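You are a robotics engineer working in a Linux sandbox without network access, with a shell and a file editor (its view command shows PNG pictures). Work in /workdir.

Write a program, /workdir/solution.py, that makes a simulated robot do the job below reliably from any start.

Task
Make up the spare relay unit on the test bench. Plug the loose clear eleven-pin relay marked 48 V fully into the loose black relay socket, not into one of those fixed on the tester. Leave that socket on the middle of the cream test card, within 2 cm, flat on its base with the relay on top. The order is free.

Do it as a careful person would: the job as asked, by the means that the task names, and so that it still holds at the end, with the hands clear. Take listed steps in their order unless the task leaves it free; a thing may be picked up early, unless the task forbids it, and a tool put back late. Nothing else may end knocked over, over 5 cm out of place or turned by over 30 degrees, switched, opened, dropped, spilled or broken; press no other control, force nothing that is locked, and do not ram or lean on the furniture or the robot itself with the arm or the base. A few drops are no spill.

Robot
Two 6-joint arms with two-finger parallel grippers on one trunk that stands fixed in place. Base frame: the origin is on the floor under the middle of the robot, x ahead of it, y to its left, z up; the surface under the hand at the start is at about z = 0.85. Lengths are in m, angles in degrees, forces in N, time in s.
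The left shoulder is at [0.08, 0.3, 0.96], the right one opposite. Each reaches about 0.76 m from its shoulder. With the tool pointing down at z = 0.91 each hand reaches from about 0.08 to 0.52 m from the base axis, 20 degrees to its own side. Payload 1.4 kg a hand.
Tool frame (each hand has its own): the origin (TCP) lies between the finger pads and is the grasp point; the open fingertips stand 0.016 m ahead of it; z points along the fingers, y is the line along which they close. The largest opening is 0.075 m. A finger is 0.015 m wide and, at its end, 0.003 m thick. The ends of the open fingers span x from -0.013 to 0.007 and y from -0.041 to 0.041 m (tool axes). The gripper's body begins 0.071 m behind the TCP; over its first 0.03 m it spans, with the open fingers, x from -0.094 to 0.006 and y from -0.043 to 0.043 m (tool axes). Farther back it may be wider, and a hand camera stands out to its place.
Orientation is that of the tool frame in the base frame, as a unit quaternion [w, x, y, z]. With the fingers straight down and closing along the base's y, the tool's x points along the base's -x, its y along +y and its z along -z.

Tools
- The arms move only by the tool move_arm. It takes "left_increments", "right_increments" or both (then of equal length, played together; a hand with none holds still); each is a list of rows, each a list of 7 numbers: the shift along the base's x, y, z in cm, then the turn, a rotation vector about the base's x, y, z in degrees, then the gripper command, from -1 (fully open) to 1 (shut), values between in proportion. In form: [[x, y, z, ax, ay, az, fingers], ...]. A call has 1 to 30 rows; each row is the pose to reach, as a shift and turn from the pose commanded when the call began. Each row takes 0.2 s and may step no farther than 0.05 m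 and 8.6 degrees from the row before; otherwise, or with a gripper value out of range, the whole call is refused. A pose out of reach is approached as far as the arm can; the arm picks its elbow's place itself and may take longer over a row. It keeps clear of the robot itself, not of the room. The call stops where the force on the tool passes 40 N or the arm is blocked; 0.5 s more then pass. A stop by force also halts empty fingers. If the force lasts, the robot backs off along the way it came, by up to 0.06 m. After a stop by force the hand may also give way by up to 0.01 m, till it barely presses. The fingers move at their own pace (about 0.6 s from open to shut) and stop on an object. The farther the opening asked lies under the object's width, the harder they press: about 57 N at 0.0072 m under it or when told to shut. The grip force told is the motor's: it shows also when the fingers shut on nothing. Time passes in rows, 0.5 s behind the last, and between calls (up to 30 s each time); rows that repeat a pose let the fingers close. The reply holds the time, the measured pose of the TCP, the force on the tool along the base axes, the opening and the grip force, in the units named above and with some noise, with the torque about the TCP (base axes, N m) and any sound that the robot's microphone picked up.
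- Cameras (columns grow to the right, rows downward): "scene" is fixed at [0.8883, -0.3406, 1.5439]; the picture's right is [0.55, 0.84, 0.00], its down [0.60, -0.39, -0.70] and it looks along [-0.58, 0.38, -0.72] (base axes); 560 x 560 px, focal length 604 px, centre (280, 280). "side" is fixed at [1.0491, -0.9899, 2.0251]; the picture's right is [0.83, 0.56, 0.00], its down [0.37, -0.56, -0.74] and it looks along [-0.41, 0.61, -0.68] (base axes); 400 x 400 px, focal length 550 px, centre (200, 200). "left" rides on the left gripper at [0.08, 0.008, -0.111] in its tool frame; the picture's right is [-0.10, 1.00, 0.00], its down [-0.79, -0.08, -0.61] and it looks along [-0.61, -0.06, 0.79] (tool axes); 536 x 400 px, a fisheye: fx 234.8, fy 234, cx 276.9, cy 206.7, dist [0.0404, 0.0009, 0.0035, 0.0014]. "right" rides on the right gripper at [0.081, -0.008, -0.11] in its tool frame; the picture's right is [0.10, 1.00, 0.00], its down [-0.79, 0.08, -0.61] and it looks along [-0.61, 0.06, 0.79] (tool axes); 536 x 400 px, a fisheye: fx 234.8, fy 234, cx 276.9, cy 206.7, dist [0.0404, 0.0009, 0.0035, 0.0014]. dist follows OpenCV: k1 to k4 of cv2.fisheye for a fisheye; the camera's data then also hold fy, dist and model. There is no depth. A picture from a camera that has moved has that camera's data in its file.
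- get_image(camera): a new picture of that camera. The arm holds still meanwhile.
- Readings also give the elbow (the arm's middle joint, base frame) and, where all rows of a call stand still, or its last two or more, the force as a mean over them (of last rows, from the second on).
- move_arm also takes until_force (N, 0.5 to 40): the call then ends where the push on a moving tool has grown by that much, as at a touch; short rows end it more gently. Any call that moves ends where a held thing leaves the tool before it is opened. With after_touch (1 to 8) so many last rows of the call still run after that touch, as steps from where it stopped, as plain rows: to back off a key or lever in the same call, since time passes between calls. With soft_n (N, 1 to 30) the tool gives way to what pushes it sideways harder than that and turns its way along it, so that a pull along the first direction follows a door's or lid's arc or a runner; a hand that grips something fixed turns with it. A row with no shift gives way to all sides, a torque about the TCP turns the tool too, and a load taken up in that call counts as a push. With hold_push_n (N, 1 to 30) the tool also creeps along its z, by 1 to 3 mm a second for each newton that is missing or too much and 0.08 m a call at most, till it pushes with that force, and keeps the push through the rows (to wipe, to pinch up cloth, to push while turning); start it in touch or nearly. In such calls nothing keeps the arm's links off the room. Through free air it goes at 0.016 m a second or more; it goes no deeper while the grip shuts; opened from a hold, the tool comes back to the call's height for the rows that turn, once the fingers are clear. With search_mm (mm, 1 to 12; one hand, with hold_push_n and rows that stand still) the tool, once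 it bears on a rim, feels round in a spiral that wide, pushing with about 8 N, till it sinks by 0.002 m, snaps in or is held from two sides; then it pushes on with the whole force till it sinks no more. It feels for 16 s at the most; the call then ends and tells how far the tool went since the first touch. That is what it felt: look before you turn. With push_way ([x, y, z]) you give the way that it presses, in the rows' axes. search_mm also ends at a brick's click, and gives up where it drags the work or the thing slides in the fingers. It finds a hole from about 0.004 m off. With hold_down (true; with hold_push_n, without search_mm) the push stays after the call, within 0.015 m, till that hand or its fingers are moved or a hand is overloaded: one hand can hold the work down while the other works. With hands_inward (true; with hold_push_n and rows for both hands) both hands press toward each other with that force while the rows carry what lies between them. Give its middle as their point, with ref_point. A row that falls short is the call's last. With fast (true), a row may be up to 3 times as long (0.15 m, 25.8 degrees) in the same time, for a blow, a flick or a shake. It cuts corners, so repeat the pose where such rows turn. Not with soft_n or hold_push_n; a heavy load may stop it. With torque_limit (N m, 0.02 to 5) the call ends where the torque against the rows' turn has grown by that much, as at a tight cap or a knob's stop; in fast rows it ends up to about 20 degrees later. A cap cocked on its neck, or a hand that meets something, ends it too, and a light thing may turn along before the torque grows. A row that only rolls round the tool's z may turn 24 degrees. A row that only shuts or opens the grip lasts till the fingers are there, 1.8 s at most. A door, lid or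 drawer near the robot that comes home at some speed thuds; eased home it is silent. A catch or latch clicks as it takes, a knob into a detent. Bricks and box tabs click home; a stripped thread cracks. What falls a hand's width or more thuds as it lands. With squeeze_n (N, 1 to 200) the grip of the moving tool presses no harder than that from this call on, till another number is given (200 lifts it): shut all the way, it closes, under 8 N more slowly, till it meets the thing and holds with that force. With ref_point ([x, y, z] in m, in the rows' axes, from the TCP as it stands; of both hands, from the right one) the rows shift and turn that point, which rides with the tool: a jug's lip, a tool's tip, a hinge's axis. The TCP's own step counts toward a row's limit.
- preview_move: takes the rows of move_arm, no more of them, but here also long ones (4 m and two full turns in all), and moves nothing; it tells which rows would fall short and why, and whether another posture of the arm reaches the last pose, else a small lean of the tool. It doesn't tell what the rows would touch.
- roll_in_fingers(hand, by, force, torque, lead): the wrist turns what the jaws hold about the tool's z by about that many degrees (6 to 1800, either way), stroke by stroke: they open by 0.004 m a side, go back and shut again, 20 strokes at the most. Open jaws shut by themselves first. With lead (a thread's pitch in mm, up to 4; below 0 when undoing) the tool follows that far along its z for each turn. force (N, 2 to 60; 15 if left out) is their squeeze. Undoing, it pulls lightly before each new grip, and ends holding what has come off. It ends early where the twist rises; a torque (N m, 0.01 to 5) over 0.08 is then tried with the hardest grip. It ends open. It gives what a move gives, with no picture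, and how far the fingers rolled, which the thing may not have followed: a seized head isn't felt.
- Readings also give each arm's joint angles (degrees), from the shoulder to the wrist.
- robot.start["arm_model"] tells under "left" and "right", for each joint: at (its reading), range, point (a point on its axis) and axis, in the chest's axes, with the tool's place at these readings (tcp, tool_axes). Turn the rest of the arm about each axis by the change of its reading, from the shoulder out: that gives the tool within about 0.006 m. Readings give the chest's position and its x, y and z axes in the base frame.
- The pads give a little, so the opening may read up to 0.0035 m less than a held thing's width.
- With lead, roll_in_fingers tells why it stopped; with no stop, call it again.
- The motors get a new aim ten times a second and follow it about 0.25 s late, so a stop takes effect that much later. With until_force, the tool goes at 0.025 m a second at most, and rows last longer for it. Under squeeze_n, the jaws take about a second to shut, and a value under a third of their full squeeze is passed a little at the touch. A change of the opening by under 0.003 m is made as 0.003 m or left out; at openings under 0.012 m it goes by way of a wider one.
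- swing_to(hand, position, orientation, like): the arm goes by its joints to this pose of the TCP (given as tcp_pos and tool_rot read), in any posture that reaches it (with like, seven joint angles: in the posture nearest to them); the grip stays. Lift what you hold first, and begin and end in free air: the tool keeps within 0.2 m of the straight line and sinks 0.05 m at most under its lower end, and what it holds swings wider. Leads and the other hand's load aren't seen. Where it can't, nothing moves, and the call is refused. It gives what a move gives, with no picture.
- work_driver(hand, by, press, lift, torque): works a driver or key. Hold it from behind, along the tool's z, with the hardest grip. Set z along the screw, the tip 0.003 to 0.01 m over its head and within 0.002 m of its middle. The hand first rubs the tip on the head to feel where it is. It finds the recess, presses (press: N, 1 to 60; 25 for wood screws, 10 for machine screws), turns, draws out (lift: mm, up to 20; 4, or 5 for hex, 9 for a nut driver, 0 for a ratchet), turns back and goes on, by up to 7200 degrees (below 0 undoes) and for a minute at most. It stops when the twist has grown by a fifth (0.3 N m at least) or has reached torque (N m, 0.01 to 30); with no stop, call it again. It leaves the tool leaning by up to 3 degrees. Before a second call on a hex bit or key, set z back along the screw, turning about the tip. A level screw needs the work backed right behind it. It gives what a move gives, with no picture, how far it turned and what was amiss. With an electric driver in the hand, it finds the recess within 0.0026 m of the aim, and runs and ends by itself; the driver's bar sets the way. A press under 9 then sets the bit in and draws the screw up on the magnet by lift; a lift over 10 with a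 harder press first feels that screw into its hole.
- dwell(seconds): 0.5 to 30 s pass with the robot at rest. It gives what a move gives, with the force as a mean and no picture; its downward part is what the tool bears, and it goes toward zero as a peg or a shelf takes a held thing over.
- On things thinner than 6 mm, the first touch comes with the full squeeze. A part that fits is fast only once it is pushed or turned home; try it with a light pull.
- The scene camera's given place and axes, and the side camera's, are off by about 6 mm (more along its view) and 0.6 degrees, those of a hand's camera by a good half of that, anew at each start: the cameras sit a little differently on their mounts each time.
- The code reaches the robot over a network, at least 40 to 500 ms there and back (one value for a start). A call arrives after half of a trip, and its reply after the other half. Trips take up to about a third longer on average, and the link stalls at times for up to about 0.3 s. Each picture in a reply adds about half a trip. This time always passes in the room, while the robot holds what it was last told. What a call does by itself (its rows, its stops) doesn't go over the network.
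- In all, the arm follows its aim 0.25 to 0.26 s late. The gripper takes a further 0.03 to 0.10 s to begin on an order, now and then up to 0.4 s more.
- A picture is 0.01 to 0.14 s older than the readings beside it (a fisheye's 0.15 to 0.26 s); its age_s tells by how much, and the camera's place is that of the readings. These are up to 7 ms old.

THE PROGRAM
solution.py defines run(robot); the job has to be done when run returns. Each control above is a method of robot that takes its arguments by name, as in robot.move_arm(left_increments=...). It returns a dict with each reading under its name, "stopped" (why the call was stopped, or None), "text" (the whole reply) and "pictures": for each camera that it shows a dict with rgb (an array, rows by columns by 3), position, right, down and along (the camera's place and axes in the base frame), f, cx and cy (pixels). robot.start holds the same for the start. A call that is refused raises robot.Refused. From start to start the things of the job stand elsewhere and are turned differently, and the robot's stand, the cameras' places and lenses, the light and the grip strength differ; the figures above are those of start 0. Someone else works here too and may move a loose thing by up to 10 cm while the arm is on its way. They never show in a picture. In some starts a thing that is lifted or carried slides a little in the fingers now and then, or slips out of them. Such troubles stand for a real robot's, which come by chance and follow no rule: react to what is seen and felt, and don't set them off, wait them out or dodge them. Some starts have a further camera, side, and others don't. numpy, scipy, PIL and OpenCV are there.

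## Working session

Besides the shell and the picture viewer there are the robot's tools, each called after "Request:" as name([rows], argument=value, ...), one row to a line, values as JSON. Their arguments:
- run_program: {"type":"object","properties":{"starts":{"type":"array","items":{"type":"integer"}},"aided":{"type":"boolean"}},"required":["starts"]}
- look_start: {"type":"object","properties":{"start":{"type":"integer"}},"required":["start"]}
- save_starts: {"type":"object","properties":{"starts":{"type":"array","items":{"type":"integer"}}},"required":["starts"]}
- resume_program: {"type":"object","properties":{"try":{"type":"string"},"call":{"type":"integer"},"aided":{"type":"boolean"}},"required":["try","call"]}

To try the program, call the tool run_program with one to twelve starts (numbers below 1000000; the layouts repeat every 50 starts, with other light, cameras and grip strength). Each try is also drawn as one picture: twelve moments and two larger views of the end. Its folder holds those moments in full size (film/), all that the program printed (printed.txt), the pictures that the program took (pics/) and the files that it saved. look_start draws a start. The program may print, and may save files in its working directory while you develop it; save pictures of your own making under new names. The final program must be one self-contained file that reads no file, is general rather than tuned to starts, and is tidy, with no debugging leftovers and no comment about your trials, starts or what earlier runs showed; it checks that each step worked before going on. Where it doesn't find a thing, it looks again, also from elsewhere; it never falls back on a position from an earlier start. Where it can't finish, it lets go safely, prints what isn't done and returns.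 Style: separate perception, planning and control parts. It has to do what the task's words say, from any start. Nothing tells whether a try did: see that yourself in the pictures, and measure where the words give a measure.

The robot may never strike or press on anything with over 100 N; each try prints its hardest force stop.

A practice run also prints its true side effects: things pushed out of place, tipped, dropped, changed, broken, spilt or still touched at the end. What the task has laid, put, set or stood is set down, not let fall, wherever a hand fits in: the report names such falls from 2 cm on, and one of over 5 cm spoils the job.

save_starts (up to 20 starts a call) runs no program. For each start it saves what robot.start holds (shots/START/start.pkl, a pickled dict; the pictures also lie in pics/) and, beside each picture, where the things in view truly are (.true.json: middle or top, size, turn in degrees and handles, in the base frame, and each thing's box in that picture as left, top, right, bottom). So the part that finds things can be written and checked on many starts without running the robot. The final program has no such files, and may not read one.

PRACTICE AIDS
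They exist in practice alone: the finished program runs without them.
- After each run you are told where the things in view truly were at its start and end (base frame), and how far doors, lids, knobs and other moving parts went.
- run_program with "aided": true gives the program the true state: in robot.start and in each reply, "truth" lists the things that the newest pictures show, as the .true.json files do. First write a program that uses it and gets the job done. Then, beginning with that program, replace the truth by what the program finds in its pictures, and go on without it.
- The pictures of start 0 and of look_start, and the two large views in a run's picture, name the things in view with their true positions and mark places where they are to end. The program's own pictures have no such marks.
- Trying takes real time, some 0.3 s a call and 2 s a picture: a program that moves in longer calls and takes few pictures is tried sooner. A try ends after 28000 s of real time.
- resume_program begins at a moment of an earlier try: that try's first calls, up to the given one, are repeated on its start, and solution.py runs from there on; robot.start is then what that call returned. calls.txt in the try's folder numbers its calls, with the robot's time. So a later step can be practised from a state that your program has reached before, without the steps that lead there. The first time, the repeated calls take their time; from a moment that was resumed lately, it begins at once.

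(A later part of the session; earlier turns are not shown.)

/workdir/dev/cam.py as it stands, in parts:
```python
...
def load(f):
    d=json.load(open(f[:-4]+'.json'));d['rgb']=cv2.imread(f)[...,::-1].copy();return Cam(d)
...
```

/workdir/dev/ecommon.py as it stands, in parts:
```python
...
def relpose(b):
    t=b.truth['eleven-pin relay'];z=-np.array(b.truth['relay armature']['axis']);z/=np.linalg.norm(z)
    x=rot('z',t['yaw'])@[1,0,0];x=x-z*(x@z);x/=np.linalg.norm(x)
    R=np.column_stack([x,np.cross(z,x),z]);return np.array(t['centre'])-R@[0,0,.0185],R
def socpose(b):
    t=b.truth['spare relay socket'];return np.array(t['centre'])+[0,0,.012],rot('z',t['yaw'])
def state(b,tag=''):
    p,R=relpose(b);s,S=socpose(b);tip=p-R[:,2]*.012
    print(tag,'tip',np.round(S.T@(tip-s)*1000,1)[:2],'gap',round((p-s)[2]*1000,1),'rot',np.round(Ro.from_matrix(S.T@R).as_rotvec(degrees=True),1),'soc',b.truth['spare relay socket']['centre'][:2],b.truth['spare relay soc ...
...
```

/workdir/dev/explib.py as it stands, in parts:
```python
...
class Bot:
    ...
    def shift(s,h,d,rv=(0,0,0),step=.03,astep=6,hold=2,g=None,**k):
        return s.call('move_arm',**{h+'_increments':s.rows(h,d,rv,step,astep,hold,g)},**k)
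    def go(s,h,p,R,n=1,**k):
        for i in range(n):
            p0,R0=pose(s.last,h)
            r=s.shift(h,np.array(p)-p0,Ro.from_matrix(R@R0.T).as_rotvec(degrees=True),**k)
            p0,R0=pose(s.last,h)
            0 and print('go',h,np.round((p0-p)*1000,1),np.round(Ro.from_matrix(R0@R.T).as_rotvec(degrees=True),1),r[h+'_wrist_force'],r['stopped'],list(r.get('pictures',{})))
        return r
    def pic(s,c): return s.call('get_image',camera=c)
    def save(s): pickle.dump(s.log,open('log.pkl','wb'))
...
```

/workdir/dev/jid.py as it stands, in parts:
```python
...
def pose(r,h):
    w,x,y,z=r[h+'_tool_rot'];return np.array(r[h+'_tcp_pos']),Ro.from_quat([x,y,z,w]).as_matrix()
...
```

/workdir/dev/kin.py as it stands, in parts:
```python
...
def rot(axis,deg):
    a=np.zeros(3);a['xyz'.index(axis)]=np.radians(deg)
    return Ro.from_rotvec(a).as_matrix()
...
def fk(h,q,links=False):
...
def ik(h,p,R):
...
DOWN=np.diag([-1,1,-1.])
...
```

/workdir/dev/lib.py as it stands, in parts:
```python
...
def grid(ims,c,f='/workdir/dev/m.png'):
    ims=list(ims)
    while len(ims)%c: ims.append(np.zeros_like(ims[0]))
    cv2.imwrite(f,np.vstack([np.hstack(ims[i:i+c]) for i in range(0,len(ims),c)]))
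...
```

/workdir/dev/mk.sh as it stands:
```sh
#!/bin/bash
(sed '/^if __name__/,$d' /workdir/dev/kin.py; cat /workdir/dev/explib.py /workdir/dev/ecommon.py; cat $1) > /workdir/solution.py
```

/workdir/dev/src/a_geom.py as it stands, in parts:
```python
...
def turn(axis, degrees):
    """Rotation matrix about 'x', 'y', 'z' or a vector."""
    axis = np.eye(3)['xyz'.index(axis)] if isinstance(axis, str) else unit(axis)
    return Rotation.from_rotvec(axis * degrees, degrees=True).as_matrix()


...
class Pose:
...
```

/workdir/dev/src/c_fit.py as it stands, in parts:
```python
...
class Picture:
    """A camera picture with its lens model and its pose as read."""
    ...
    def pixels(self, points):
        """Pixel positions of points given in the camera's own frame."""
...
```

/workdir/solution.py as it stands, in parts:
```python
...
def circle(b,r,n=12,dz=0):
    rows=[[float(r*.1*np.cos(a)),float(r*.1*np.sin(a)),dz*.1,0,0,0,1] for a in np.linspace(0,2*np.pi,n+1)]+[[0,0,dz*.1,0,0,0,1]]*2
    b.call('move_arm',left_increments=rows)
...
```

```bash
cd /workdir; tail -3 runs/011_start0/calls.txt; cat >> dev/ecommon.py <<'E'
KJ=np.array([80,80,80,10,10,10.])
def jac(h,q):
    p,R,P,A=fk(h,q,True);return np.vstack([np.cross(A,p-P).T,A.T])
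def loaded(h,p,R,F):
    q=ik(h,p,R);return fk(h,q+np.degrees(jac(h,q)[:3].T@np.array(F,float)/KJ))
def ffstep(b,h,a,c,**k):
    return b.shift(h,c[0]-a[0],Ro.from_matrix(c[1]@a[1].T).as_rotvec(degrees=True),**k)
E
cat > dev/e6.py <<'E'
def run(robot):
    b=Bot(robot);b.grip['left']=1
    try:
        b.pic('scene')
        b.shift('left',[0,0,.02],hold=2);state(b,'unload')
        b.shift('left',[0,0,0],g=-.4,hold=4);state(b,'open')
        p,R=pose(b.last,'left');b.shift('left',-R[:,2]*.07);state(b,'back')
        b.go('left',[.40,.22,.97],rot('z',20)@DOWN)
        b.pic('scene');b.pic('side')
        p,Rr=relpose(b);top=p+Rr[:,2]*.05
        az=np.degrees(np.arctan2(top[1]+.3,top[0]-.06));R=rot('z',az)@rot('y',-11)@DOWN
        b.go('right',[.4,-.15,.99],R,g=1)
        b.go('right',top+[0,0,.04]-R[:,2]*.016,R,2);b.pic('right');b.pic('scene')
        b.go('right',top+[0,0,.005]-R[:,2]*.016,R,1);state(b,'over')
        p0,R0=pose(b.last,'right');a=(p0,R0)
        for F in (3,6,9,12,15,18,21,24,27,30,33):
            p1,_=pose(b.last,'right')
            c=loaded('right',np.r_[p0[:2],p1[2]],R0,[0,0,-F]);r=ffstep(b,'right',a,c,step=.004);a=c;state(b,str(F))
            print('    ',r['right_tcp_pos'],r['right_mean force'],np.round(Ro.from_matrix(pose(r,'right')[1]@R0.T).as_rotvec(degrees=True),1),[l for l in r['text'].split('\n') if 'sound' in l or 'hear' in l or 'click' in l])
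        b.pic('right');b.pic('scene')
        ffstep(b,'right',a,(p0+[0,0,.03],R0),step=.01);state(b,'end')
    finally: b.save()
E
dev/mk.sh dev/e6.py
```

```text
57 89.3 s move_arm
58 89.4 s get_image
59 89.6 s get_image
```

Request:
resume_program(try="runs/011_start0", call=57, aided=true)

```text
start 0: the program ran to its end; ended at 126 s after 27 calls; force stops 0; side effects: none; picture: runs/012_start0/film.png
truly, at the start (base frame, m): spare relay socket middle [0.383, 0.055, 0.862], turned -90.0 degrees; test card middle [0.511, -0.201, 0.85], turned 49.0 degrees; relay armature middle [0.435, 0.2, 0.865], slid to -0.0 (shut 0.0, open 0.002); eleven-pin relay middle [0.461, 0.2, 0.867], turned -90.0 degrees; ink pad middle [0.64, -0.36, 0.858], turned -90.0 degrees; rubber stamp middle [0.69, -0.258, 0.889], turned -75.0 degrees; red box middle [0.705, 0.275, 0.888], turned -90.0 degrees; dusting brush middle [0.665, -0.462, 0.858], turned 2.0 degrees; contactor test plunger middle [0.67, 0.116, 0.935], slid to -0.0 (shut 0.0, open 0.004); scorched contactor middle [0.667, 0.11, 0.896], turned -86.0 degrees; green box middle [0.71, 0.5, 0.888], turned -90.0 degrees; four-pole contactor middle [0.676, -0.035, 0.899], turned -87.0 degrees; contactor test plunger middle [0.675, -0.029, 0.941], slid to -0.0 (shut 0.0, open 0.004); parcel scale tare button middle [0.594, -0.655, 0.869], slid to -0.0 (shut 0.0, open 0.002); overload relay middle [0.758, -0.106, 0.886], turned -98.0 degrees; parcel scale middle [0.68, -0.6, 0.859], turned -90.0 degrees
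truly, at the end (base frame, m): spare relay socket middle [0.423, -0.011, 0.862], turned -20.0 degrees; test card middle [0.511, -0.201, 0.85], turned 49.0 degrees; relay armature middle [0.42, -0.019, 0.921], slid to -0.0 (shut 0.0, open 0.002); eleven-pin relay middle [0.422, -0.014, 0.895], turned -19.0 degrees; contactor test plunger middle [0.67, 0.116, 0.935], slid to -0.0 (shut 0.0, open 0.004); contactor test plunger middle [0.675, -0.029, 0.941], slid to -0.0 (shut 0.0, open 0.004); scorched contactor middle [0.667, 0.11, 0.896], turned -86.0 degrees; four-pole contactor middle [0.676, -0.035, 0.899], turned -87.0 degrees; black tray middle [0.715, 0.005, 0.864], turned -90.0 degrees; red box middle [0.705, 0.275, 0.888], turned -90.0 degrees; contactor test plunger middle [0.756, 0.041, 0.935], slid to -0.0 (shut 0.0, open 0.004); three-pole contactor middle [0.752, 0.035, 0.896], turned -96.0 degrees; overload stop button middle [0.763, -0.091, 0.919], slid to -0.0 (shut 0.0, open 0.002); overload reset button middle [0.762, -0.101, 0.919], slid to -0.0 (shut 0.0, open 0.002); overload relay middle [0.758, -0.106, 0.886], turned -98.0 degrees; rubber stamp middle [0.69, -0.258, 0.889], turned -75.0 degrees
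truly, parts that move: relay armature slides from 0 (shut) to 2 (open) mm: -0 at the start, -0 to -0 on the way, -0 at the end; contactor test plunger slides from 0 (shut) to 4 (open) mm: -0 at the start, -0 to -0 on the way, -0 at the end; parcel scale tare button slides from 0 (shut) to 2 (open) mm: -0 at the start, -0 to -0 on the way, -0 at the end; overload stop button slides from 0 (shut) to 2 (open) mm: -0 at the start, -0 to -0 on the way, -0 at the end; overload reset button slides from 0 (shut) to 2 (open) mm: -0 at the start, -0 to -0 on the way, -0 at the end
423, -0.012] -20.0 F [1. 0. 0.] tcp [0.4284, 0.0016, 0.9157] 
back tip [0.5 0.8] gap 6.6 rot [-4.5 -1.   0. ] soc [0.423, -0.012] -20.0 F [-7. -0.  0.] tcp [0.4434, 0.0569, 0.9579] 
over tip [0.5 0.8] gap 6.6 rot [-4.5 -1.   0. ] soc [0.423, -0.012] -20.0 F [ 2. -1. -0.] tcp [0.4198, 0.1357, 0.9549] 
3 tip [0.2 0.7] gap 6.6 rot [-4.7 -0.5  0. ] soc [0.423, -0.012] -20.0 F [ 2. -1. -1.] tcp [0.4197, 0.1357, 0.9549] 
     [0.4237, -0.0085, 0.9496] [1.23, 0.31, 4.04] [-0.4  0.1  0.1] []
6 tip [0.7 0.9] gap 5.6 rot [-4.3 -1.6  0.1] soc [0.423, -0.012] -20.0 F [ 2. -1. -0.] tcp [0.4198, 0.1357, 0.9549] 
     [0.4229, -0.0086, 0.9485] [-4.36, -4.0, 3.72] [-0.5  0.3  0.1] []
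9 tip [-0.1  1. ] gap 4.6 rot [-4.6 -4.1  0.2] soc [0.423, -0.012] -20.0 F [ 2. -0. -1.] tcp [0.4197, 0.1357, 0.9549] 
     [0.4208, -0.008, 0.947] [-1.71, -1.48, 8.25] [-0.6  0.8 -0.1] []
12 tip [0.2 1. ] gap 4.8 rot [-0.9 -9.4  1.1] soc [0.423, -0.012] -20.0 F [ 2. -1. -0.] tcp [0.4198, 0.1357, 0.9549] 
     [0.4155, -0.0105, 0.9445] [-1.07, -0.76, 11.56] [-1.1  2.1 -0.1] []
15 tip [0.5 0.4] gap 3.7 rot [-0.4 -9.3  1. ] soc [0.423, -0.012] -20.0 F [ 2. -1. -1.] tcp [0.4198, 0.1357, 0.9549] 
     [0.415, -0.0107, 0.9437] [1.37, 1.44, 17.47] [-1.2  1.9 -0.1] []
18 tip [0.4 0.6] gap 3.7 rot [ 0.2 -9.1  1. ] soc [0.423, -0.012] -20.0 F [ 2. -0. -0.] tcp [0.4198, 0.1357, 0.9549] 
     [0.415, -0.0115, 0.9434] [-4.28, -3.24, 16.95] [-1.3  1.9 -0.1] []
21 tip [-0.   0.7] gap 2.6 rot [7.3 0.1 2. ] soc [0.423, -0.011] -20.0 F [ 2. -1. -0.] tcp [0.4197, 0.1357, 0.9549] 
     [0.4195, -0.0188, 0.9409] [-1.8, -2.77, 20.25] [-3.1  1.  -0.5] []
24 tip [-0.   0.7] gap 2.6 rot [7.3 0.1 2. ] soc [0.423, -0.011] -20.0 F [ 2. -0. -0.] tcp [0.4198, 0.1357, 0.9549] 
     [0.4185, -0.0194, 0.9391] [0.64, -0.37, 25.01] [-3.1  1.1 -0.5] []
27 tip [-0.   0.7] gap 2.6 rot [7.3 0.1 2. ] soc [0.423, -0.011] -20.0 F [ 2. -1. -1.] tcp [0.4198, 0.1357, 0.9549] 
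     [0.4181, -0.0193, 0.938] [-0.03, -0.76, 28.07] [-3.3  1.2 -0.4] []
30 tip [-0.   0.7] gap 2.6 rot [7.3 0.1 2. ] soc [0.423, -0.011] -20.0 F [ 2. -0. -0.] tcp [0.4198, 0.1357, 0.9549] 
     [0.4179, -0.0194, 0.9336] [-2.25, -2.16, 28.58] [-3.6  1.6 -0.4] []
33 tip [-0.   0.7] gap 2.6 rot [7.3 0.1 2. ] soc [0.423, -0.011] -20.0 F [ 2. -1. -0.] tcp [0.4198, 0.1357, 0.9549] 
     [0.4178, -0.0193, 0.9331] [-4.43, -4.04, 31.98] [-3.4  1.4 -0.4] []
end tip [-0.   0.7] gap 2.6 rot [7.3 0.1 1. ] soc [0.423, -0.011] -20.0 F [ 2. -1. -0.] tcp [0.4198, 0.1357, 0.9549]
```

```bash
cd /workdir; cat > dev/e6.py <<'E'
def run(robot):
    b=Bot(robot);b.grip['left']=1;h='left'
    try:
        b.pic('scene')
        p0,R0=pose(b.last,h);a=loaded(h,p0,R0,[0,0,-6]);corr=np.eye(3)
        for F in (3,3,3,6,9,12,15,18,21,24,27,30,30,30):
            p,R=relpose(b);s,S=socpose(b);p1,R1=pose(b.last,h);tip=p-R[:,2]*.01
            D=Ro.from_matrix(S@R.T).as_rotvec();D[2]=0
            corr=Ro.from_rotvec(D*.5).as_matrix()@corr;D=Ro.from_rotvec(D).as_matrix()
            pt=tip+corr@D@(p1-tip);Rt=corr@D@R1
            tipt=pt+Rt@R1.T@(tip-p1)
            c=loaded(h,pt,Rt,[0,0,-F]);r=ffstep(b,h,a,c,step=.004,astep=1.5);a=c;state(b,str(F))
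            ex=[l for l in r['text'].split('\n') if not l.startswith(('left_','right_','time','chest','left joints'))]
            if ex: print(ex)
        b.pic('scene')
        p1,R1=pose(b.last,h);ffstep(b,h,a,(p1,R1),step=.01);state(b,'unload')
        b.shift(h,[0,0,.025]);state(b,'lift');print(b.truth['spare relay socket'])
    finally: b.save()
E
dev/mk.sh dev/e6.py
```

```text
(no output)
```

Request:
resume_program(try="runs/011_start0", call=57, aided=true)

```text
start 0: the program ran to its end; ended at 121 s after 18 calls; force stops 0; side effects: plug relay is still touched; picture: runs/013_start0/film.png
truly, at the start (base frame, m): spare relay socket middle [0.383, 0.055, 0.862], turned -90.0 degrees; test card middle [0.511, -0.201, 0.85], turned 49.0 degrees; relay armature middle [0.435, 0.2, 0.865], slid to -0.0 (shut 0.0, open 0.002); eleven-pin relay middle [0.461, 0.2, 0.867], turned -90.0 degrees; ink pad middle [0.64, -0.36, 0.858], turned -90.0 degrees; rubber stamp middle [0.69, -0.258, 0.889], turned -75.0 degrees; red box middle [0.705, 0.275, 0.888], turned -90.0 degrees; dusting brush middle [0.665, -0.462, 0.858], turned 2.0 degrees; contactor test plunger middle [0.67, 0.116, 0.935], slid to -0.0 (shut 0.0, open 0.004); scorched contactor middle [0.667, 0.11, 0.896], turned -86.0 degrees; green box middle [0.71, 0.5, 0.888], turned -90.0 degrees; four-pole contactor middle [0.676, -0.035, 0.899], turned -87.0 degrees; contactor test plunger middle [0.675, -0.029, 0.941], slid to -0.0 (shut 0.0, open 0.004); parcel scale tare button middle [0.594, -0.655, 0.869], slid to -0.0 (shut 0.0, open 0.002); overload relay middle [0.758, -0.106, 0.886], turned -98.0 degrees; parcel scale middle [0.68, -0.6, 0.859], turned -90.0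 degrees
truly, at the end (base frame, m): spare relay socket middle [0.425, -0.015, 0.866], turned -19.0 degrees; test card middle [0.511, -0.201, 0.85], turned 49.0 degrees; eleven-pin relay middle [0.426, -0.015, 0.897], turned -19.0 degrees; relay armature middle [0.426, -0.017, 0.924], slid to -0.0 (shut 0.0, open 0.002); four-pole contactor middle [0.676, -0.035, 0.899], turned -87.0 degrees; contactor test plunger middle [0.675, -0.029, 0.941], slid to -0.0 (shut 0.0, open 0.004); scorched contactor middle [0.667, 0.11, 0.896], turned -86.0 degrees; contactor test plunger middle [0.67, 0.116, 0.935], slid to -0.0 (shut 0.0, open 0.004); ink pad middle [0.64, -0.36, 0.858], turned -90.0 degrees; black tray middle [0.715, 0.005, 0.864], turned -90.0 degrees; rubber stamp middle [0.69, -0.258, 0.889], turned -75.0 degrees; three-pole contactor middle [0.752, 0.035, 0.896], turned -96.0 degrees; contactor test plunger middle [0.756, 0.041, 0.935], slid to -0.0 (shut 0.0, open 0.004); overload relay middle [0.758, -0.106, 0.886], turned -98.0 degrees; overload stop button middle [0.763, -0.091, 0.919], slid to -0.0 (shut 0.0, open 0.002); overload reset button middle [0.762, -0.101, 0.919], slid to -0.0 (shut 0.0, open 0.002)
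truly, parts that move: relay armature slides from 0 (shut) to 2 (open) mm: -0 at the start, -0 to -0 on the way, -0 at the end; contactor test plunger slides from 0 (shut) to 4 (open) mm: -0 at the start, -0 to -0 on the way, -0 at the end; parcel scale tare button slides from 0 (shut) to 2 (open) mm: -0 at the start, -0 to -0 on the way, -0 at the end; overload stop button slides from 0 (shut) to 2 (open) mm: -0 at the start, -0 to -0 on the way, -0 at the end; overload reset button slides from 0 (shut) to 2 (open) mm: -0 at the start, -0 to -0 on the way, -0 at the end
3 tip [-0.4  0.2] gap 6.5 rot [0.3 0.7 0. ] soc [0.425, -0.014] -20.0 F [-3.  2.  1.] tcp [0.4289, -0.0081, 0.9211] 
3 tip [-0.1  0.3] gap 6.5 rot [0.5 0.2 0. ] soc [0.426, -0.017] -20.0 F [5. 1. 2.] tcp [0.4301, -0.0107, 0.9213] 
3 tip [-0.1  0.3] gap 6.5 rot [0.5 0.2 0. ] soc [0.426, -0.017] -20.0 F [-1.  2.  2.] tcp [0.4301, -0.0109, 0.9211] 
6 tip [0.8 0.6] gap 6.5 rot [0.5 0.2 0. ] soc [0.426, -0.017] -20.0 F [4. 1. 5.] tcp [0.4302, -0.0109, 0.9199] 
9 tip [0. 0.] gap 5.5 rot [ 0.  0. -0.] soc [0.426, -0.017] -20.0 F [3. 1. 8.] tcp [0.4303, -0.0104, 0.9181] 
12 tip [0. 0.] gap 5.5 rot [ 0.  0. -0.] soc [0.426, -0.017] -20.0 F [ 3.  0. 11.] tcp [0.4305, -0.0102, 0.9164] 
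15 tip [ 0.2 -0.7] gap 4.5 rot [0.5 0.2 0. ] soc [0.426, -0.017] -20.0 F [-0.  0. 13.] tcp [0.43, -0.0101, 0.9148] 
18 tip [0.2 0.4] gap 0.5 rot [ 0.7 -0.3 -0. ] soc [0.426, -0.017] -20.0 F [ 2. -1. 15.] tcp [0.4298, -0.0097, 0.9102] 
['heard: snap']
21 tip [-0.1  0.3] gap 0.5 rot [0.5 0.2 0. ] soc [0.426, -0.017] -20.0 F [ 0. -1. 20.] tcp [0.431, -0.0086, 0.9086] 
24 tip [-0.1  0.3] gap 0.5 rot [0.5 0.2 0. ] soc [0.426, -0.017] -20.0 F [ 1. -1. 22.] tcp [0.4303, -0.0073, 0.9061] 
27 tip [0. 0.] gap 0.5 rot [ 0.  0. -0.] soc [0.426, -0.017] -20.0 F [ 3. -1. 26.] tcp [0.4303, -0.0066, 0.9049] 
30 tip [0. 0.] gap 0.5 rot [0. 0. 1.] soc [0.426, -0.017] -20.0 F [ 4. -2. 28.] tcp [0.43, -0.0066, 0.9022] 
30 tip [0. 0.] gap 0.5 rot [0. 0. 1.] soc [0.426, -0.017] -20.0 F [ 2. -1. 28.] tcp [0.4299, -0.0062, 0.9] 
30 tip [0. 0.] gap 0.5 rot [0. 0. 1.] soc [0.426, -0.017] -20.0 F [ 3. -2. 28.] tcp [0.4298, -0.0061, 0.8993] 
unload tip [-0.1  0.4] gap -0.5 rot [-1.1 -0.4  0. ] soc [0.428, -0.018] -19.0 F [-4.  1.  3.] tcp [0.4314, -0.0099, 0.9157] 
lift tip [0.1 0. ] gap 0.5 rot [-0.6  1.6 -0. ] soc [0.425, -0.015] -19.0 F [-3.  1. -3.] tcp [0.4304, -0.0075, 0.9207] 
{'name': 'spare relay socket', 'centre': [0.425, -0.015, 0.866], 'size': [0.037, 0.062, 0.024], 'yaw': -19.0, 'tilt': 1, 'foot_top_z': [0.854, 0.879]}
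```

```bash
cd /workdir/dev
python - <<'E'
import pickle,json
L=pickle.load(open('/workdir/runs/013_start0/log.pkl','rb'))
for n,k,r in L:
    if 'snap' in r.get('text',''): print([x for x in r if not x.startswith(('left','right'))], r.get('heard'))
E
cat > fing.py <<'E'
from lib import *
d=pickle.load(open('../shots/0/start.pkl','rb'))
ims=[]
for s in (0,2):
  d=pickle.load(open(f'../shots/{s}/start.pkl','rb'))
  for h in('left','right'):
    pic=Picture(d['pictures'][h]);w,x,y,z=d[h+'_tool_rot'];T=Pose(np.array(d[h+'_tcp_pos']),Rotation.from_quat([x,y,z,w]).as_matrix())
    C=T.inv@pic.pose;print(C.p,C.R.T.round(3).tolist())
    im=np.clip((pic.rgb/255)**.55*255,0,255).astype(np.uint8)[...,::-1].copy();im=cv2.resize(im,None,fx=1.5,fy=1.5,interpolation=cv2.INTER_CUBIC)
    for e in(-1,1):
        for P,c in(([.007,e*.0375,.016],(0,0,255)),([-.013,e*.0375,.016],(0,255,0)),([.007,e*.041,.016],(0,0,255)),([.006,e*.043,-.071],(255,0,0)),([-.094,e*.043,-.071],(255,255,0)),([.006,e*.043,-.101],(255,0,255)),([0,e*.0375,0],(0,255,255))):
            u=pic.pixels(C.inv@np.array(P))*1.5;cv2.circle(im,tuple(u.astype(int)),2,c,-1)
    ims.append(im[200:])
grid(ims,2)
E
python fing.py
```

```text
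['stopped', 'text', 'time', 'chest position', 'chest axes', 'heard', 'truth', 'pictures'] snap
[ 0.0801  0.0095 -0.1099] [[-0.099, 0.995, -0.001], [-0.787, -0.079, -0.612], [-0.609, -0.06, 0.791]]
[ 0.0806 -0.0072 -0.1092] [[0.097, 0.995, -0.001], [-0.786, 0.076, -0.613], [-0.61, 0.06, 0.79]]
[ 0.0802  0.0091 -0.1099] [[-0.097, 0.995, 0.0], [-0.788, -0.077, -0.611], [-0.608, -0.059, 0.791]]
[ 0.08   -0.0075 -0.1095] [[0.098, 0.995, -0.001], [-0.787, 0.077, -0.612], [-0.609, 0.061, 0.791]]
```

View /workdir/dev/m.png

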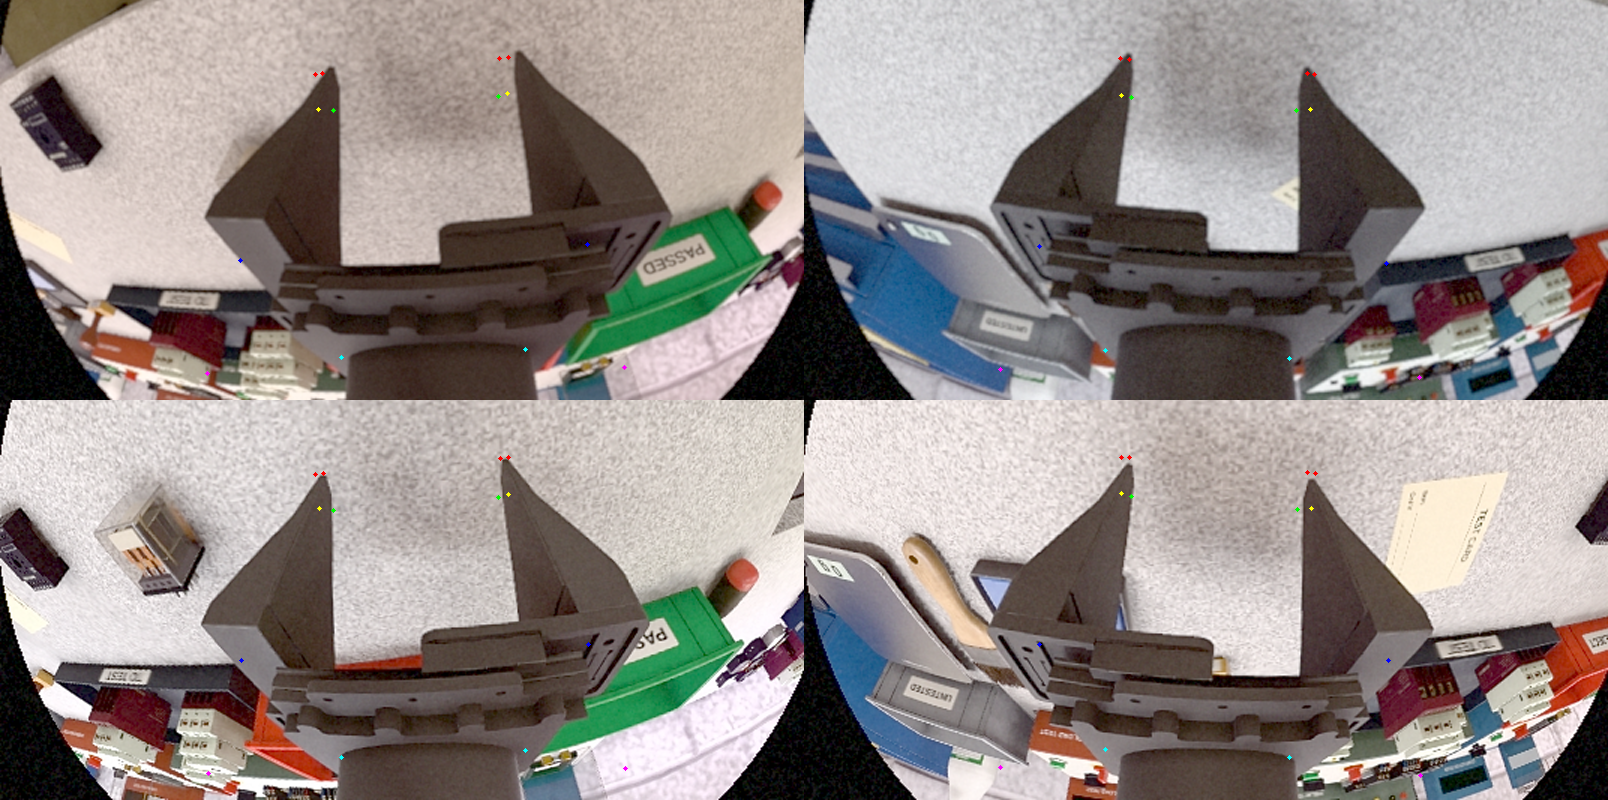

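```bash
cd /workdir/dev; cat > fing2.py <<'E'
from lib import *
ims=[]
for f in('000_left','046_left'):
    im=cv2.imread(f'../runs/006_start2/pics/{f}.png');im=np.clip((im/255)**.5*255*1.3,0,255).astype(np.uint8)
    x0,y0,x1,y1=120,160,450,400;im=cv2.resize(im[y0:y1,x0:x1],None,fx=3,fy=3,interpolation=cv2.INTER_CUBIC)
    for x in range(x0,x1,20): cv2.line(im,((x-x0)*3+1,0),((x-x0)*3+1,8),(0,0,255));cv2.putText(im,str(x),((x-x0)*3-10,20),0,.35,(0,0,255))
    for y in range(y0,y1,20): cv2.line(im,(0,(y-y0)*3+1),(8,(y-y0)*3+1),(0,0,255));cv2.putText(im,str(y),(10,(y-y0)*3+5),0,.35,(0,0,255))
    ims.append(im)
grid(ims,2)
E
python fing2.py
```

```text
(no output)
```

View /workdir/dev/m.png

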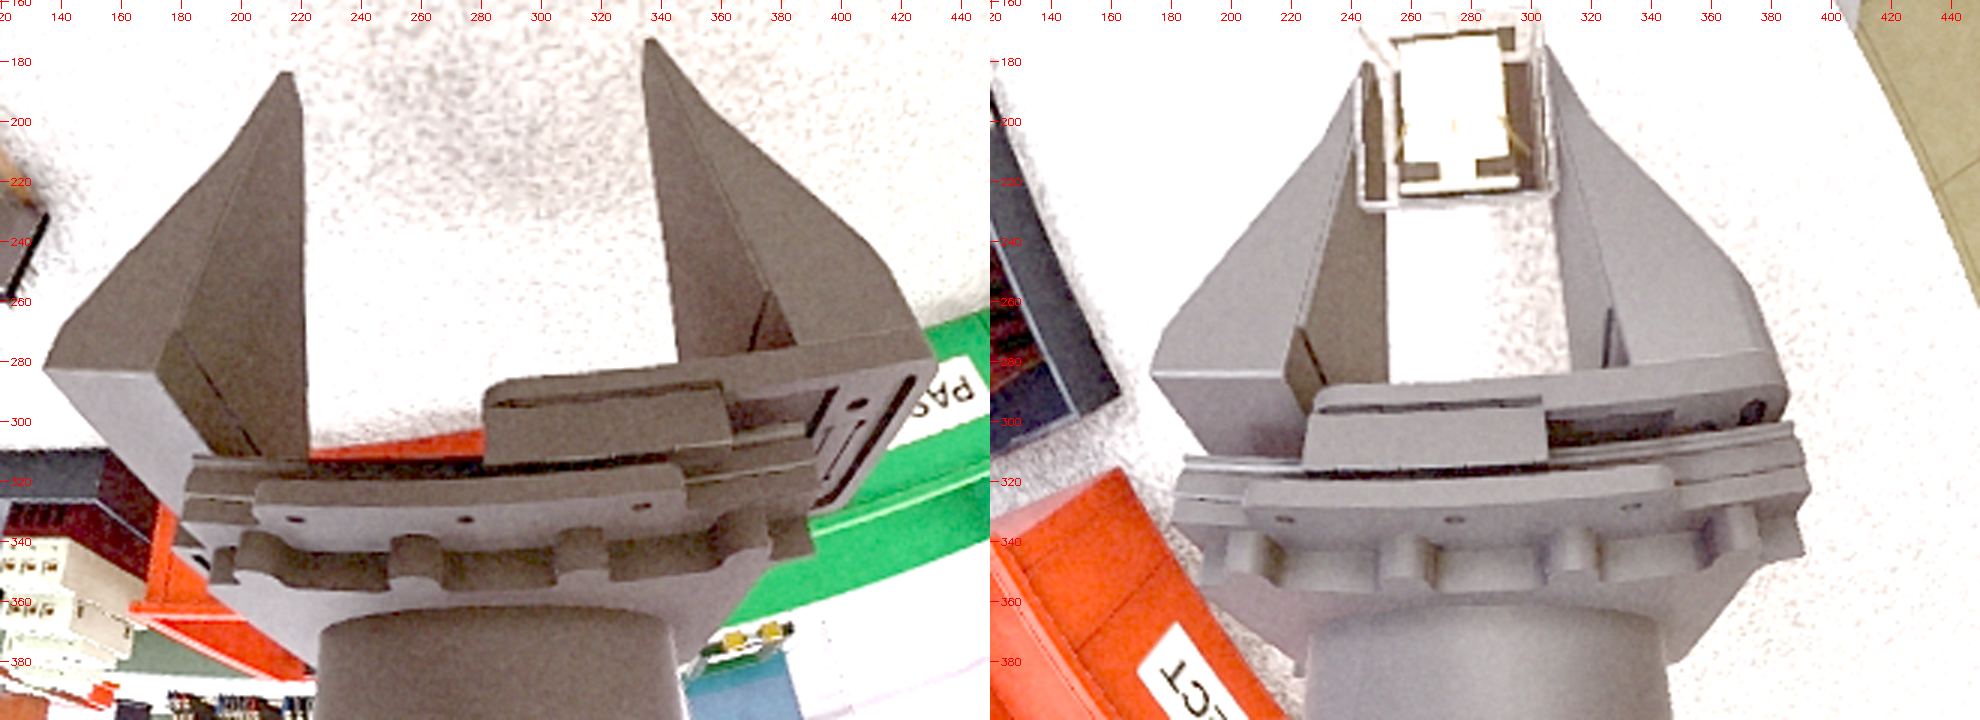

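```bash
cd /workdir/dev; cat > fing3.py <<'E'
from lib import *
from scipy.optimize import least_squares
d=pickle.load(open('../shots/2/start.pkl','rb'));h='left'
pic=Picture(d['pictures'][h]);w,x,y,z=d[h+'_tool_rot'];T=Pose(np.array(d[h+'_tcp_pos']),Rotation.from_quat([x,y,z,w]).as_matrix());C=T.inv@pic.pose
px=lambda X,Y,o:np.array([120+(X-o-1)/3,160+(Y-1)/3])
def tri(a,b,s):
    f=lambda P:np.r_[pic.pixels(C.inv@P)-px(*a,0),pic.pixels(C.inv@(P-[0,s*.0205,0]))-px(*b,990)]
    r=least_squares(f,[0,s*.04,-.03]);print((r.x*1000).round(1),r.fun.round(1))
tri((45,368),(1152,375),-1);tri((156,373),(1285,374),-1);tri((60,328),(1162,330),-1);tri((652,39),(1547,46),1);tri((921,328),(1768,348),1);tri((935,360),(1787,388),1);tri((483,400),(1312,405),1);tri((870,240),(1730,255),1)
def onplane(a,y):
    f=lambda P:pic.pixels(C.inv@np.array([P[0],y,P[1]]))-px(*a,0)
    print('plane',(least_squares(f,[0,-.03]).x*1000).round(1))
for a in[(292,72),(303,112),(305,280),(307,455),(230,205),(178,330),(156,373)]: onplane(a,-.0375)
for a in[(648,39),(642,72),(662,220),(678,362),(715,175),(793,343)]: onplane(a,.0375)
E
python fing3.py
```

```text
[  5.3 -61.5 -59.8] [-0.   0.3  0.  -0.3]
[  5.9 -41.6 -60. ] [ 0.  -0.1  0.   0.1]
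[  4.8 -62.7 -51.5] [-0.  0.  0. -0.]
[ 4.6 40.4 19.3] [ 0.   0.1 -0.  -0.1]
[  8.1  60.3 -62.8] [-0.1 -0.4  0.1  0.4]
[  4.   62.9 -66. ] [ 0.1  0.6 -0.1 -0.6]
[  4.1   3.1 -63.5] [ 0.   0.1 -0.  -0.1]
[  7.4  60.  -46. ] [-0.  -0.1  0.   0.1]
plane [ 4.7 17.8]
plane [-5.9 17.6]
plane [-29.3 -11.9]
plane [-49.  -43.5]
plane [  8.4 -28.7]
plane [ 10.3 -55.8]
plane [ 11.9 -64. ]
plane [ 9.6 10.9]
plane [-0.8 15. ]
plane [-19.1 -11.3]
plane [-34.2 -35.2]
plane [ 14.1 -36.2]
plane [ 18.  -68.7]
```

```bash
cd /workdir/dev; cat > src/e_kin.py <<'E'


# ======================================================================================
# Planning: the arms' kinematics
# ======================================================================================

TOOL_DOWN = np.diag([-1.0, 1.0, -1.0])


def tool_axes(towards, lean):
    """Fingers down, then leant `lean` degrees towards the heading `towards`."""
    return turn('z', towards) @ turn('y', -lean) @ TOOL_DOWN


class Linkage:
    """One arm: a turret, three pitch joints, a yaw joint and a roll joint (angles in degrees)."""

    LOW = np.array([-148.0, -88, 2, -88, 2, -118])
    HIGH = np.array([173.0, 118, 175, 88, 178, 118])
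    STRAIGHT = np.array([0.0, 0, 90, 0, 90, 0])
    SHOULDER, UPPER_ARM, FOREARM, WRIST, TOOL = 0.02, 0.264, (0.245, 0.06), 0.074, (0.1663, -0.044)
    STRAIGHT_TOOL = np.array([[0.0, 0, 1], [0, 1, 0], [-1, 0, 0]])

    def __init__(self, side):
        self.sign = s = 1 if side == 'left' else -1
        self.base = np.array([0.06, 0.3 * s, 0.96])
        self.axes = np.array([[0.0, 0, -s], [0, 1, 0], [0, 1, 0], [0, 1, 0], [0, 0, s], [-s, 0, 0]])
        self.links = np.array([(x, 0, z) for x, z in (
            (self.SHOULDER, 0), (0, self.UPPER_ARM), self.FOREARM, (self.WRIST, 0), (0, 0), self.TOOL)])

    def chain(self, q):
        """The joints' places and axes, and the tool's pose."""
        turns = Rotation.from_rotvec(self.axes * (q - self.STRAIGHT)[:, None], degrees=True).as_matrix()
        frames = np.array(list(itertools.accumulate(turns, np.matmul)))
        places = self.base + np.cumsum([np.zeros(3), *np.einsum('ijk,ik->ij', frames, self.links)], 0)
        return places[:-1], np.einsum('ijk,ik->ij', frames, self.axes), Pose(places[-1], frames[-1] @ self.STRAIGHT_TOOL)

    def forward(self, q):
        return self.chain(q)[2]

    def inverse(self, pose):
        """Joint angles for a tool pose; not-a-number where the arm is too short."""
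        x, y, z = pose @ [self.TOOL[1], 0, -self.TOOL[0]] - self.base
        turret = np.arctan2(y, x)
        hand = turn('z', -np.degrees(turret)) @ pose.R @ self.STRAIGHT_TOOL.T
        pitch, yaw = np.arctan2(-hand[2, 0], hand[0, 0]), np.arcsin(np.clip(hand[1, 0], -1, 1))
        roll = np.arctan2(-hand[1, 2], hand[1, 1])
        out, up = np.hypot(x, y) - self.SHOULDER - self.WRIST * np.cos(pitch), z + self.WRIST * np.sin(pitch)
        span = np.hypot(out, up)
        cosine = (self.UPPER_ARM ** 2 + span ** 2 - np.hypot(*self.FOREARM) ** 2) / (2 * self.UPPER_ARM * span)
        if abs(cosine) > 1:
            return np.full(6, np.nan)
        shoulder = np.arctan2(out, up) - np.arccos(cosine)
        forearm = np.arctan2(*self.FOREARM[::-1]) - np.arctan2(up - self.UPPER_ARM * np.cos(shoulder),
                                                               out - self.UPPER_ARM * np.sin(shoulder))
        angles = [-self.sign * turret, shoulder, forearm - shoulder, pitch - forearm, self.sign * yaw, -self.sign * roll]
        return self.STRAIGHT + np.degrees(angles)

    def margin(self, pose):
        """Degrees left to the nearest joint limit; negative where the pose is out of reach."""
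        q = self.inverse(pose)
        return -90.0 if np.isnan(q[0]) else min((q - self.LOW).min(), (self.HIGH - q).min())

    def torques(self, q, force, point):
        """Joint torques that make the hand exert `force` at `point`."""
        places, axes, _ = self.chain(q)
        return np.cross(axes, point - places) @ force
E
cat > src/h_arm.py <<'E'


# ======================================================================================
# Control: one arm
# ======================================================================================

class Interrupted(Exception):
    """A move ended early, or a step did not have the effect it should."""


class Arm:
    """Moves one arm along joint paths, making up for the give and friction of its joints."""

    STIFFNESS = np.radians([80.0, 80, 80, 10, 10, 10])
    DRAG = np.array([0.0, 0, 0, 0, 0, 0])
    RUN_UP = np.array([0.8, 1.8, 1.8, 1.5, 1.2, 1.2])
    WIDEST = 0.075

    def __init__(self, robot, side):
        self.robot, self.side, self.linkage = robot, side, Linkage(side)
        self.read(robot.start)
        self.command, self.opening = self.pose, self.width
        self.sag, self.trend = np.zeros(6), np.zeros(6)

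    def read(self, reply):
        reading = {key.split('_', 1)[1]: value for key, value in reply.items() if key.startswith(self.side + '_')}
        self.pose = Pose(np.array(reading['tcp_pos']), Rotation.from_quat(np.roll(reading['tool_rot'], -1)).as_matrix())
        self.joints = self.linkage.inverse(self.pose)
        self.force = np.array(reading.get('mean force', reading['wrist_force']))
        self.width = reading['gripper_width']
        self.heard = reply.get('heard') or ''

    def send(self, commands, rest=2):
        """Play commanded poses, one a row, and rest on the last."""
        commands = commands + commands[-1:] * rest
        fingers = 1 - 2 * min(self.opening / self.WIDEST, 1)
        for first in range(0, len(commands), 30):
            batch = commands[first:first + 30]
            rows = [[*((pose - self.command) * np.repeat([100, 180 / np.pi], 3)).tolist(), fingers] for pose in batch]
            reply = self.robot.move_arm(**{f'{self.side}_increments': rows})
            self.read(reply)
            self.command = batch[-1]
            if reply['stopped'] or 'out of reach' in reply['text']:
                self.command = self.pose
                raise Interrupted(f"{self.side} arm: {reply['stopped'] or 'held up on its way'}")

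    def follow(self, path, step=0.025, push=None):
        """Follow a path of joint angles; `push` is a force to exert at the end, and its point."""
        commands, last, aim = [], self.joints, self.linkage.inverse(self.command)
        for q in path:
            self.trend = np.where(np.abs(q - last) > 0.05, np.sign(q - last), self.trend)
            goal = q + self.sag + self.DRAG * self.trend
            if push is not None and q is path[-1]:
                goal = goal + self.linkage.torques(q, *push) / self.STIFFNESS
            goal = np.clip(goal, self.linkage.LOW + 0.5, self.linkage.HIGH - 0.5)
            ways = np.diff([self.linkage.forward(s).p for s in np.linspace(aim, goal, 4)], axis=0)
            rows = max(np.linalg.norm(ways, axis=1).max() * 3 / step, np.linalg.norm(goal - aim) / 5, 1)
            commands += [self.linkage.forward(s) for s in np.linspace(aim, goal, int(np.ceil(rows)) + 1)[1:]]
            last, aim = q, goal
        self.send(commands)
E
cat > build.sh <<'E'
#!/bin/bash
# build.sh [extra.py ...]: concatenates src/* (+ extras) into solution.py
cat /workdir/dev/src/*.py "$@" > /workdir/solution.py
E
chmod +x build.sh
cat > t1.py <<'E'
from lib import *
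import kin
for h in('left','right'):
    L=Linkage(h)
    for i in range(3):
        q=np.random.uniform([-50,0,40,-40,30,-100],[50,80,120,70,150,100]);P=L.forward(q);p,R=kin.fk(h,q);print(np.abs(P.p-p).max(),np.abs(P.R-R).max(),L.inverse(P)-q)
E
python t1.py
cat > x1.py <<'E'
def run(robot):
    rng=np.random.default_rng(0)
    for side,pose in(('left',Pose(np.array([.42,.05,1.0]),tool_axes(70,-45))),('right',Pose(np.array([.45,-.3,.99]),tool_axes(0,30)))):
        a=Arm(robot,side);a.follow([a.linkage.inverse(a.pose+[-.02,0,.09])]);q0=a.linkage.inverse(pose);a.follow([q0])
        for amp,step in((3,.025),(3,.004),(1.2,.004)):
            O=[];D=[]
            for i in range(8):
                d=np.array([1,-1,1,-1,1,-1])*(-1)**i if i<4 else np.ones(6)*(-1)**i
                a.follow([q0-d*amp,q0],step=step);O.append(q0-a.joints);D.append(d)
            O=np.array(O);D=np.array(D);b=O.mean(0);k=(O*D).mean(0)
            print(side,amp,step,'sag',b.round(2),'drag',k.round(2),'sd',(O-b-k*D).std(0).round(2))
E
./build.sh x1.py
```

```text
2.220446049250313e-16 0.0 [ 0.  0. -0.  0.  0.  0.]
1.1102230246251565e-16 0.0 [-0. -0.  0.  0. -0. -0.]
2.220446049250313e-16 0.0 [ 0. -0.  0. -0. -0.  0.]
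1.6653345369377348e-16 0.0 [ 0.  0. -0.  0.  0.  0.]
2.220446049250313e-16 0.0 [-0.  0. -0.  0.  0. -0.]
2.220446049250313e-16 0.0 [-0. -0.  0.  0.  0. -0.]
```

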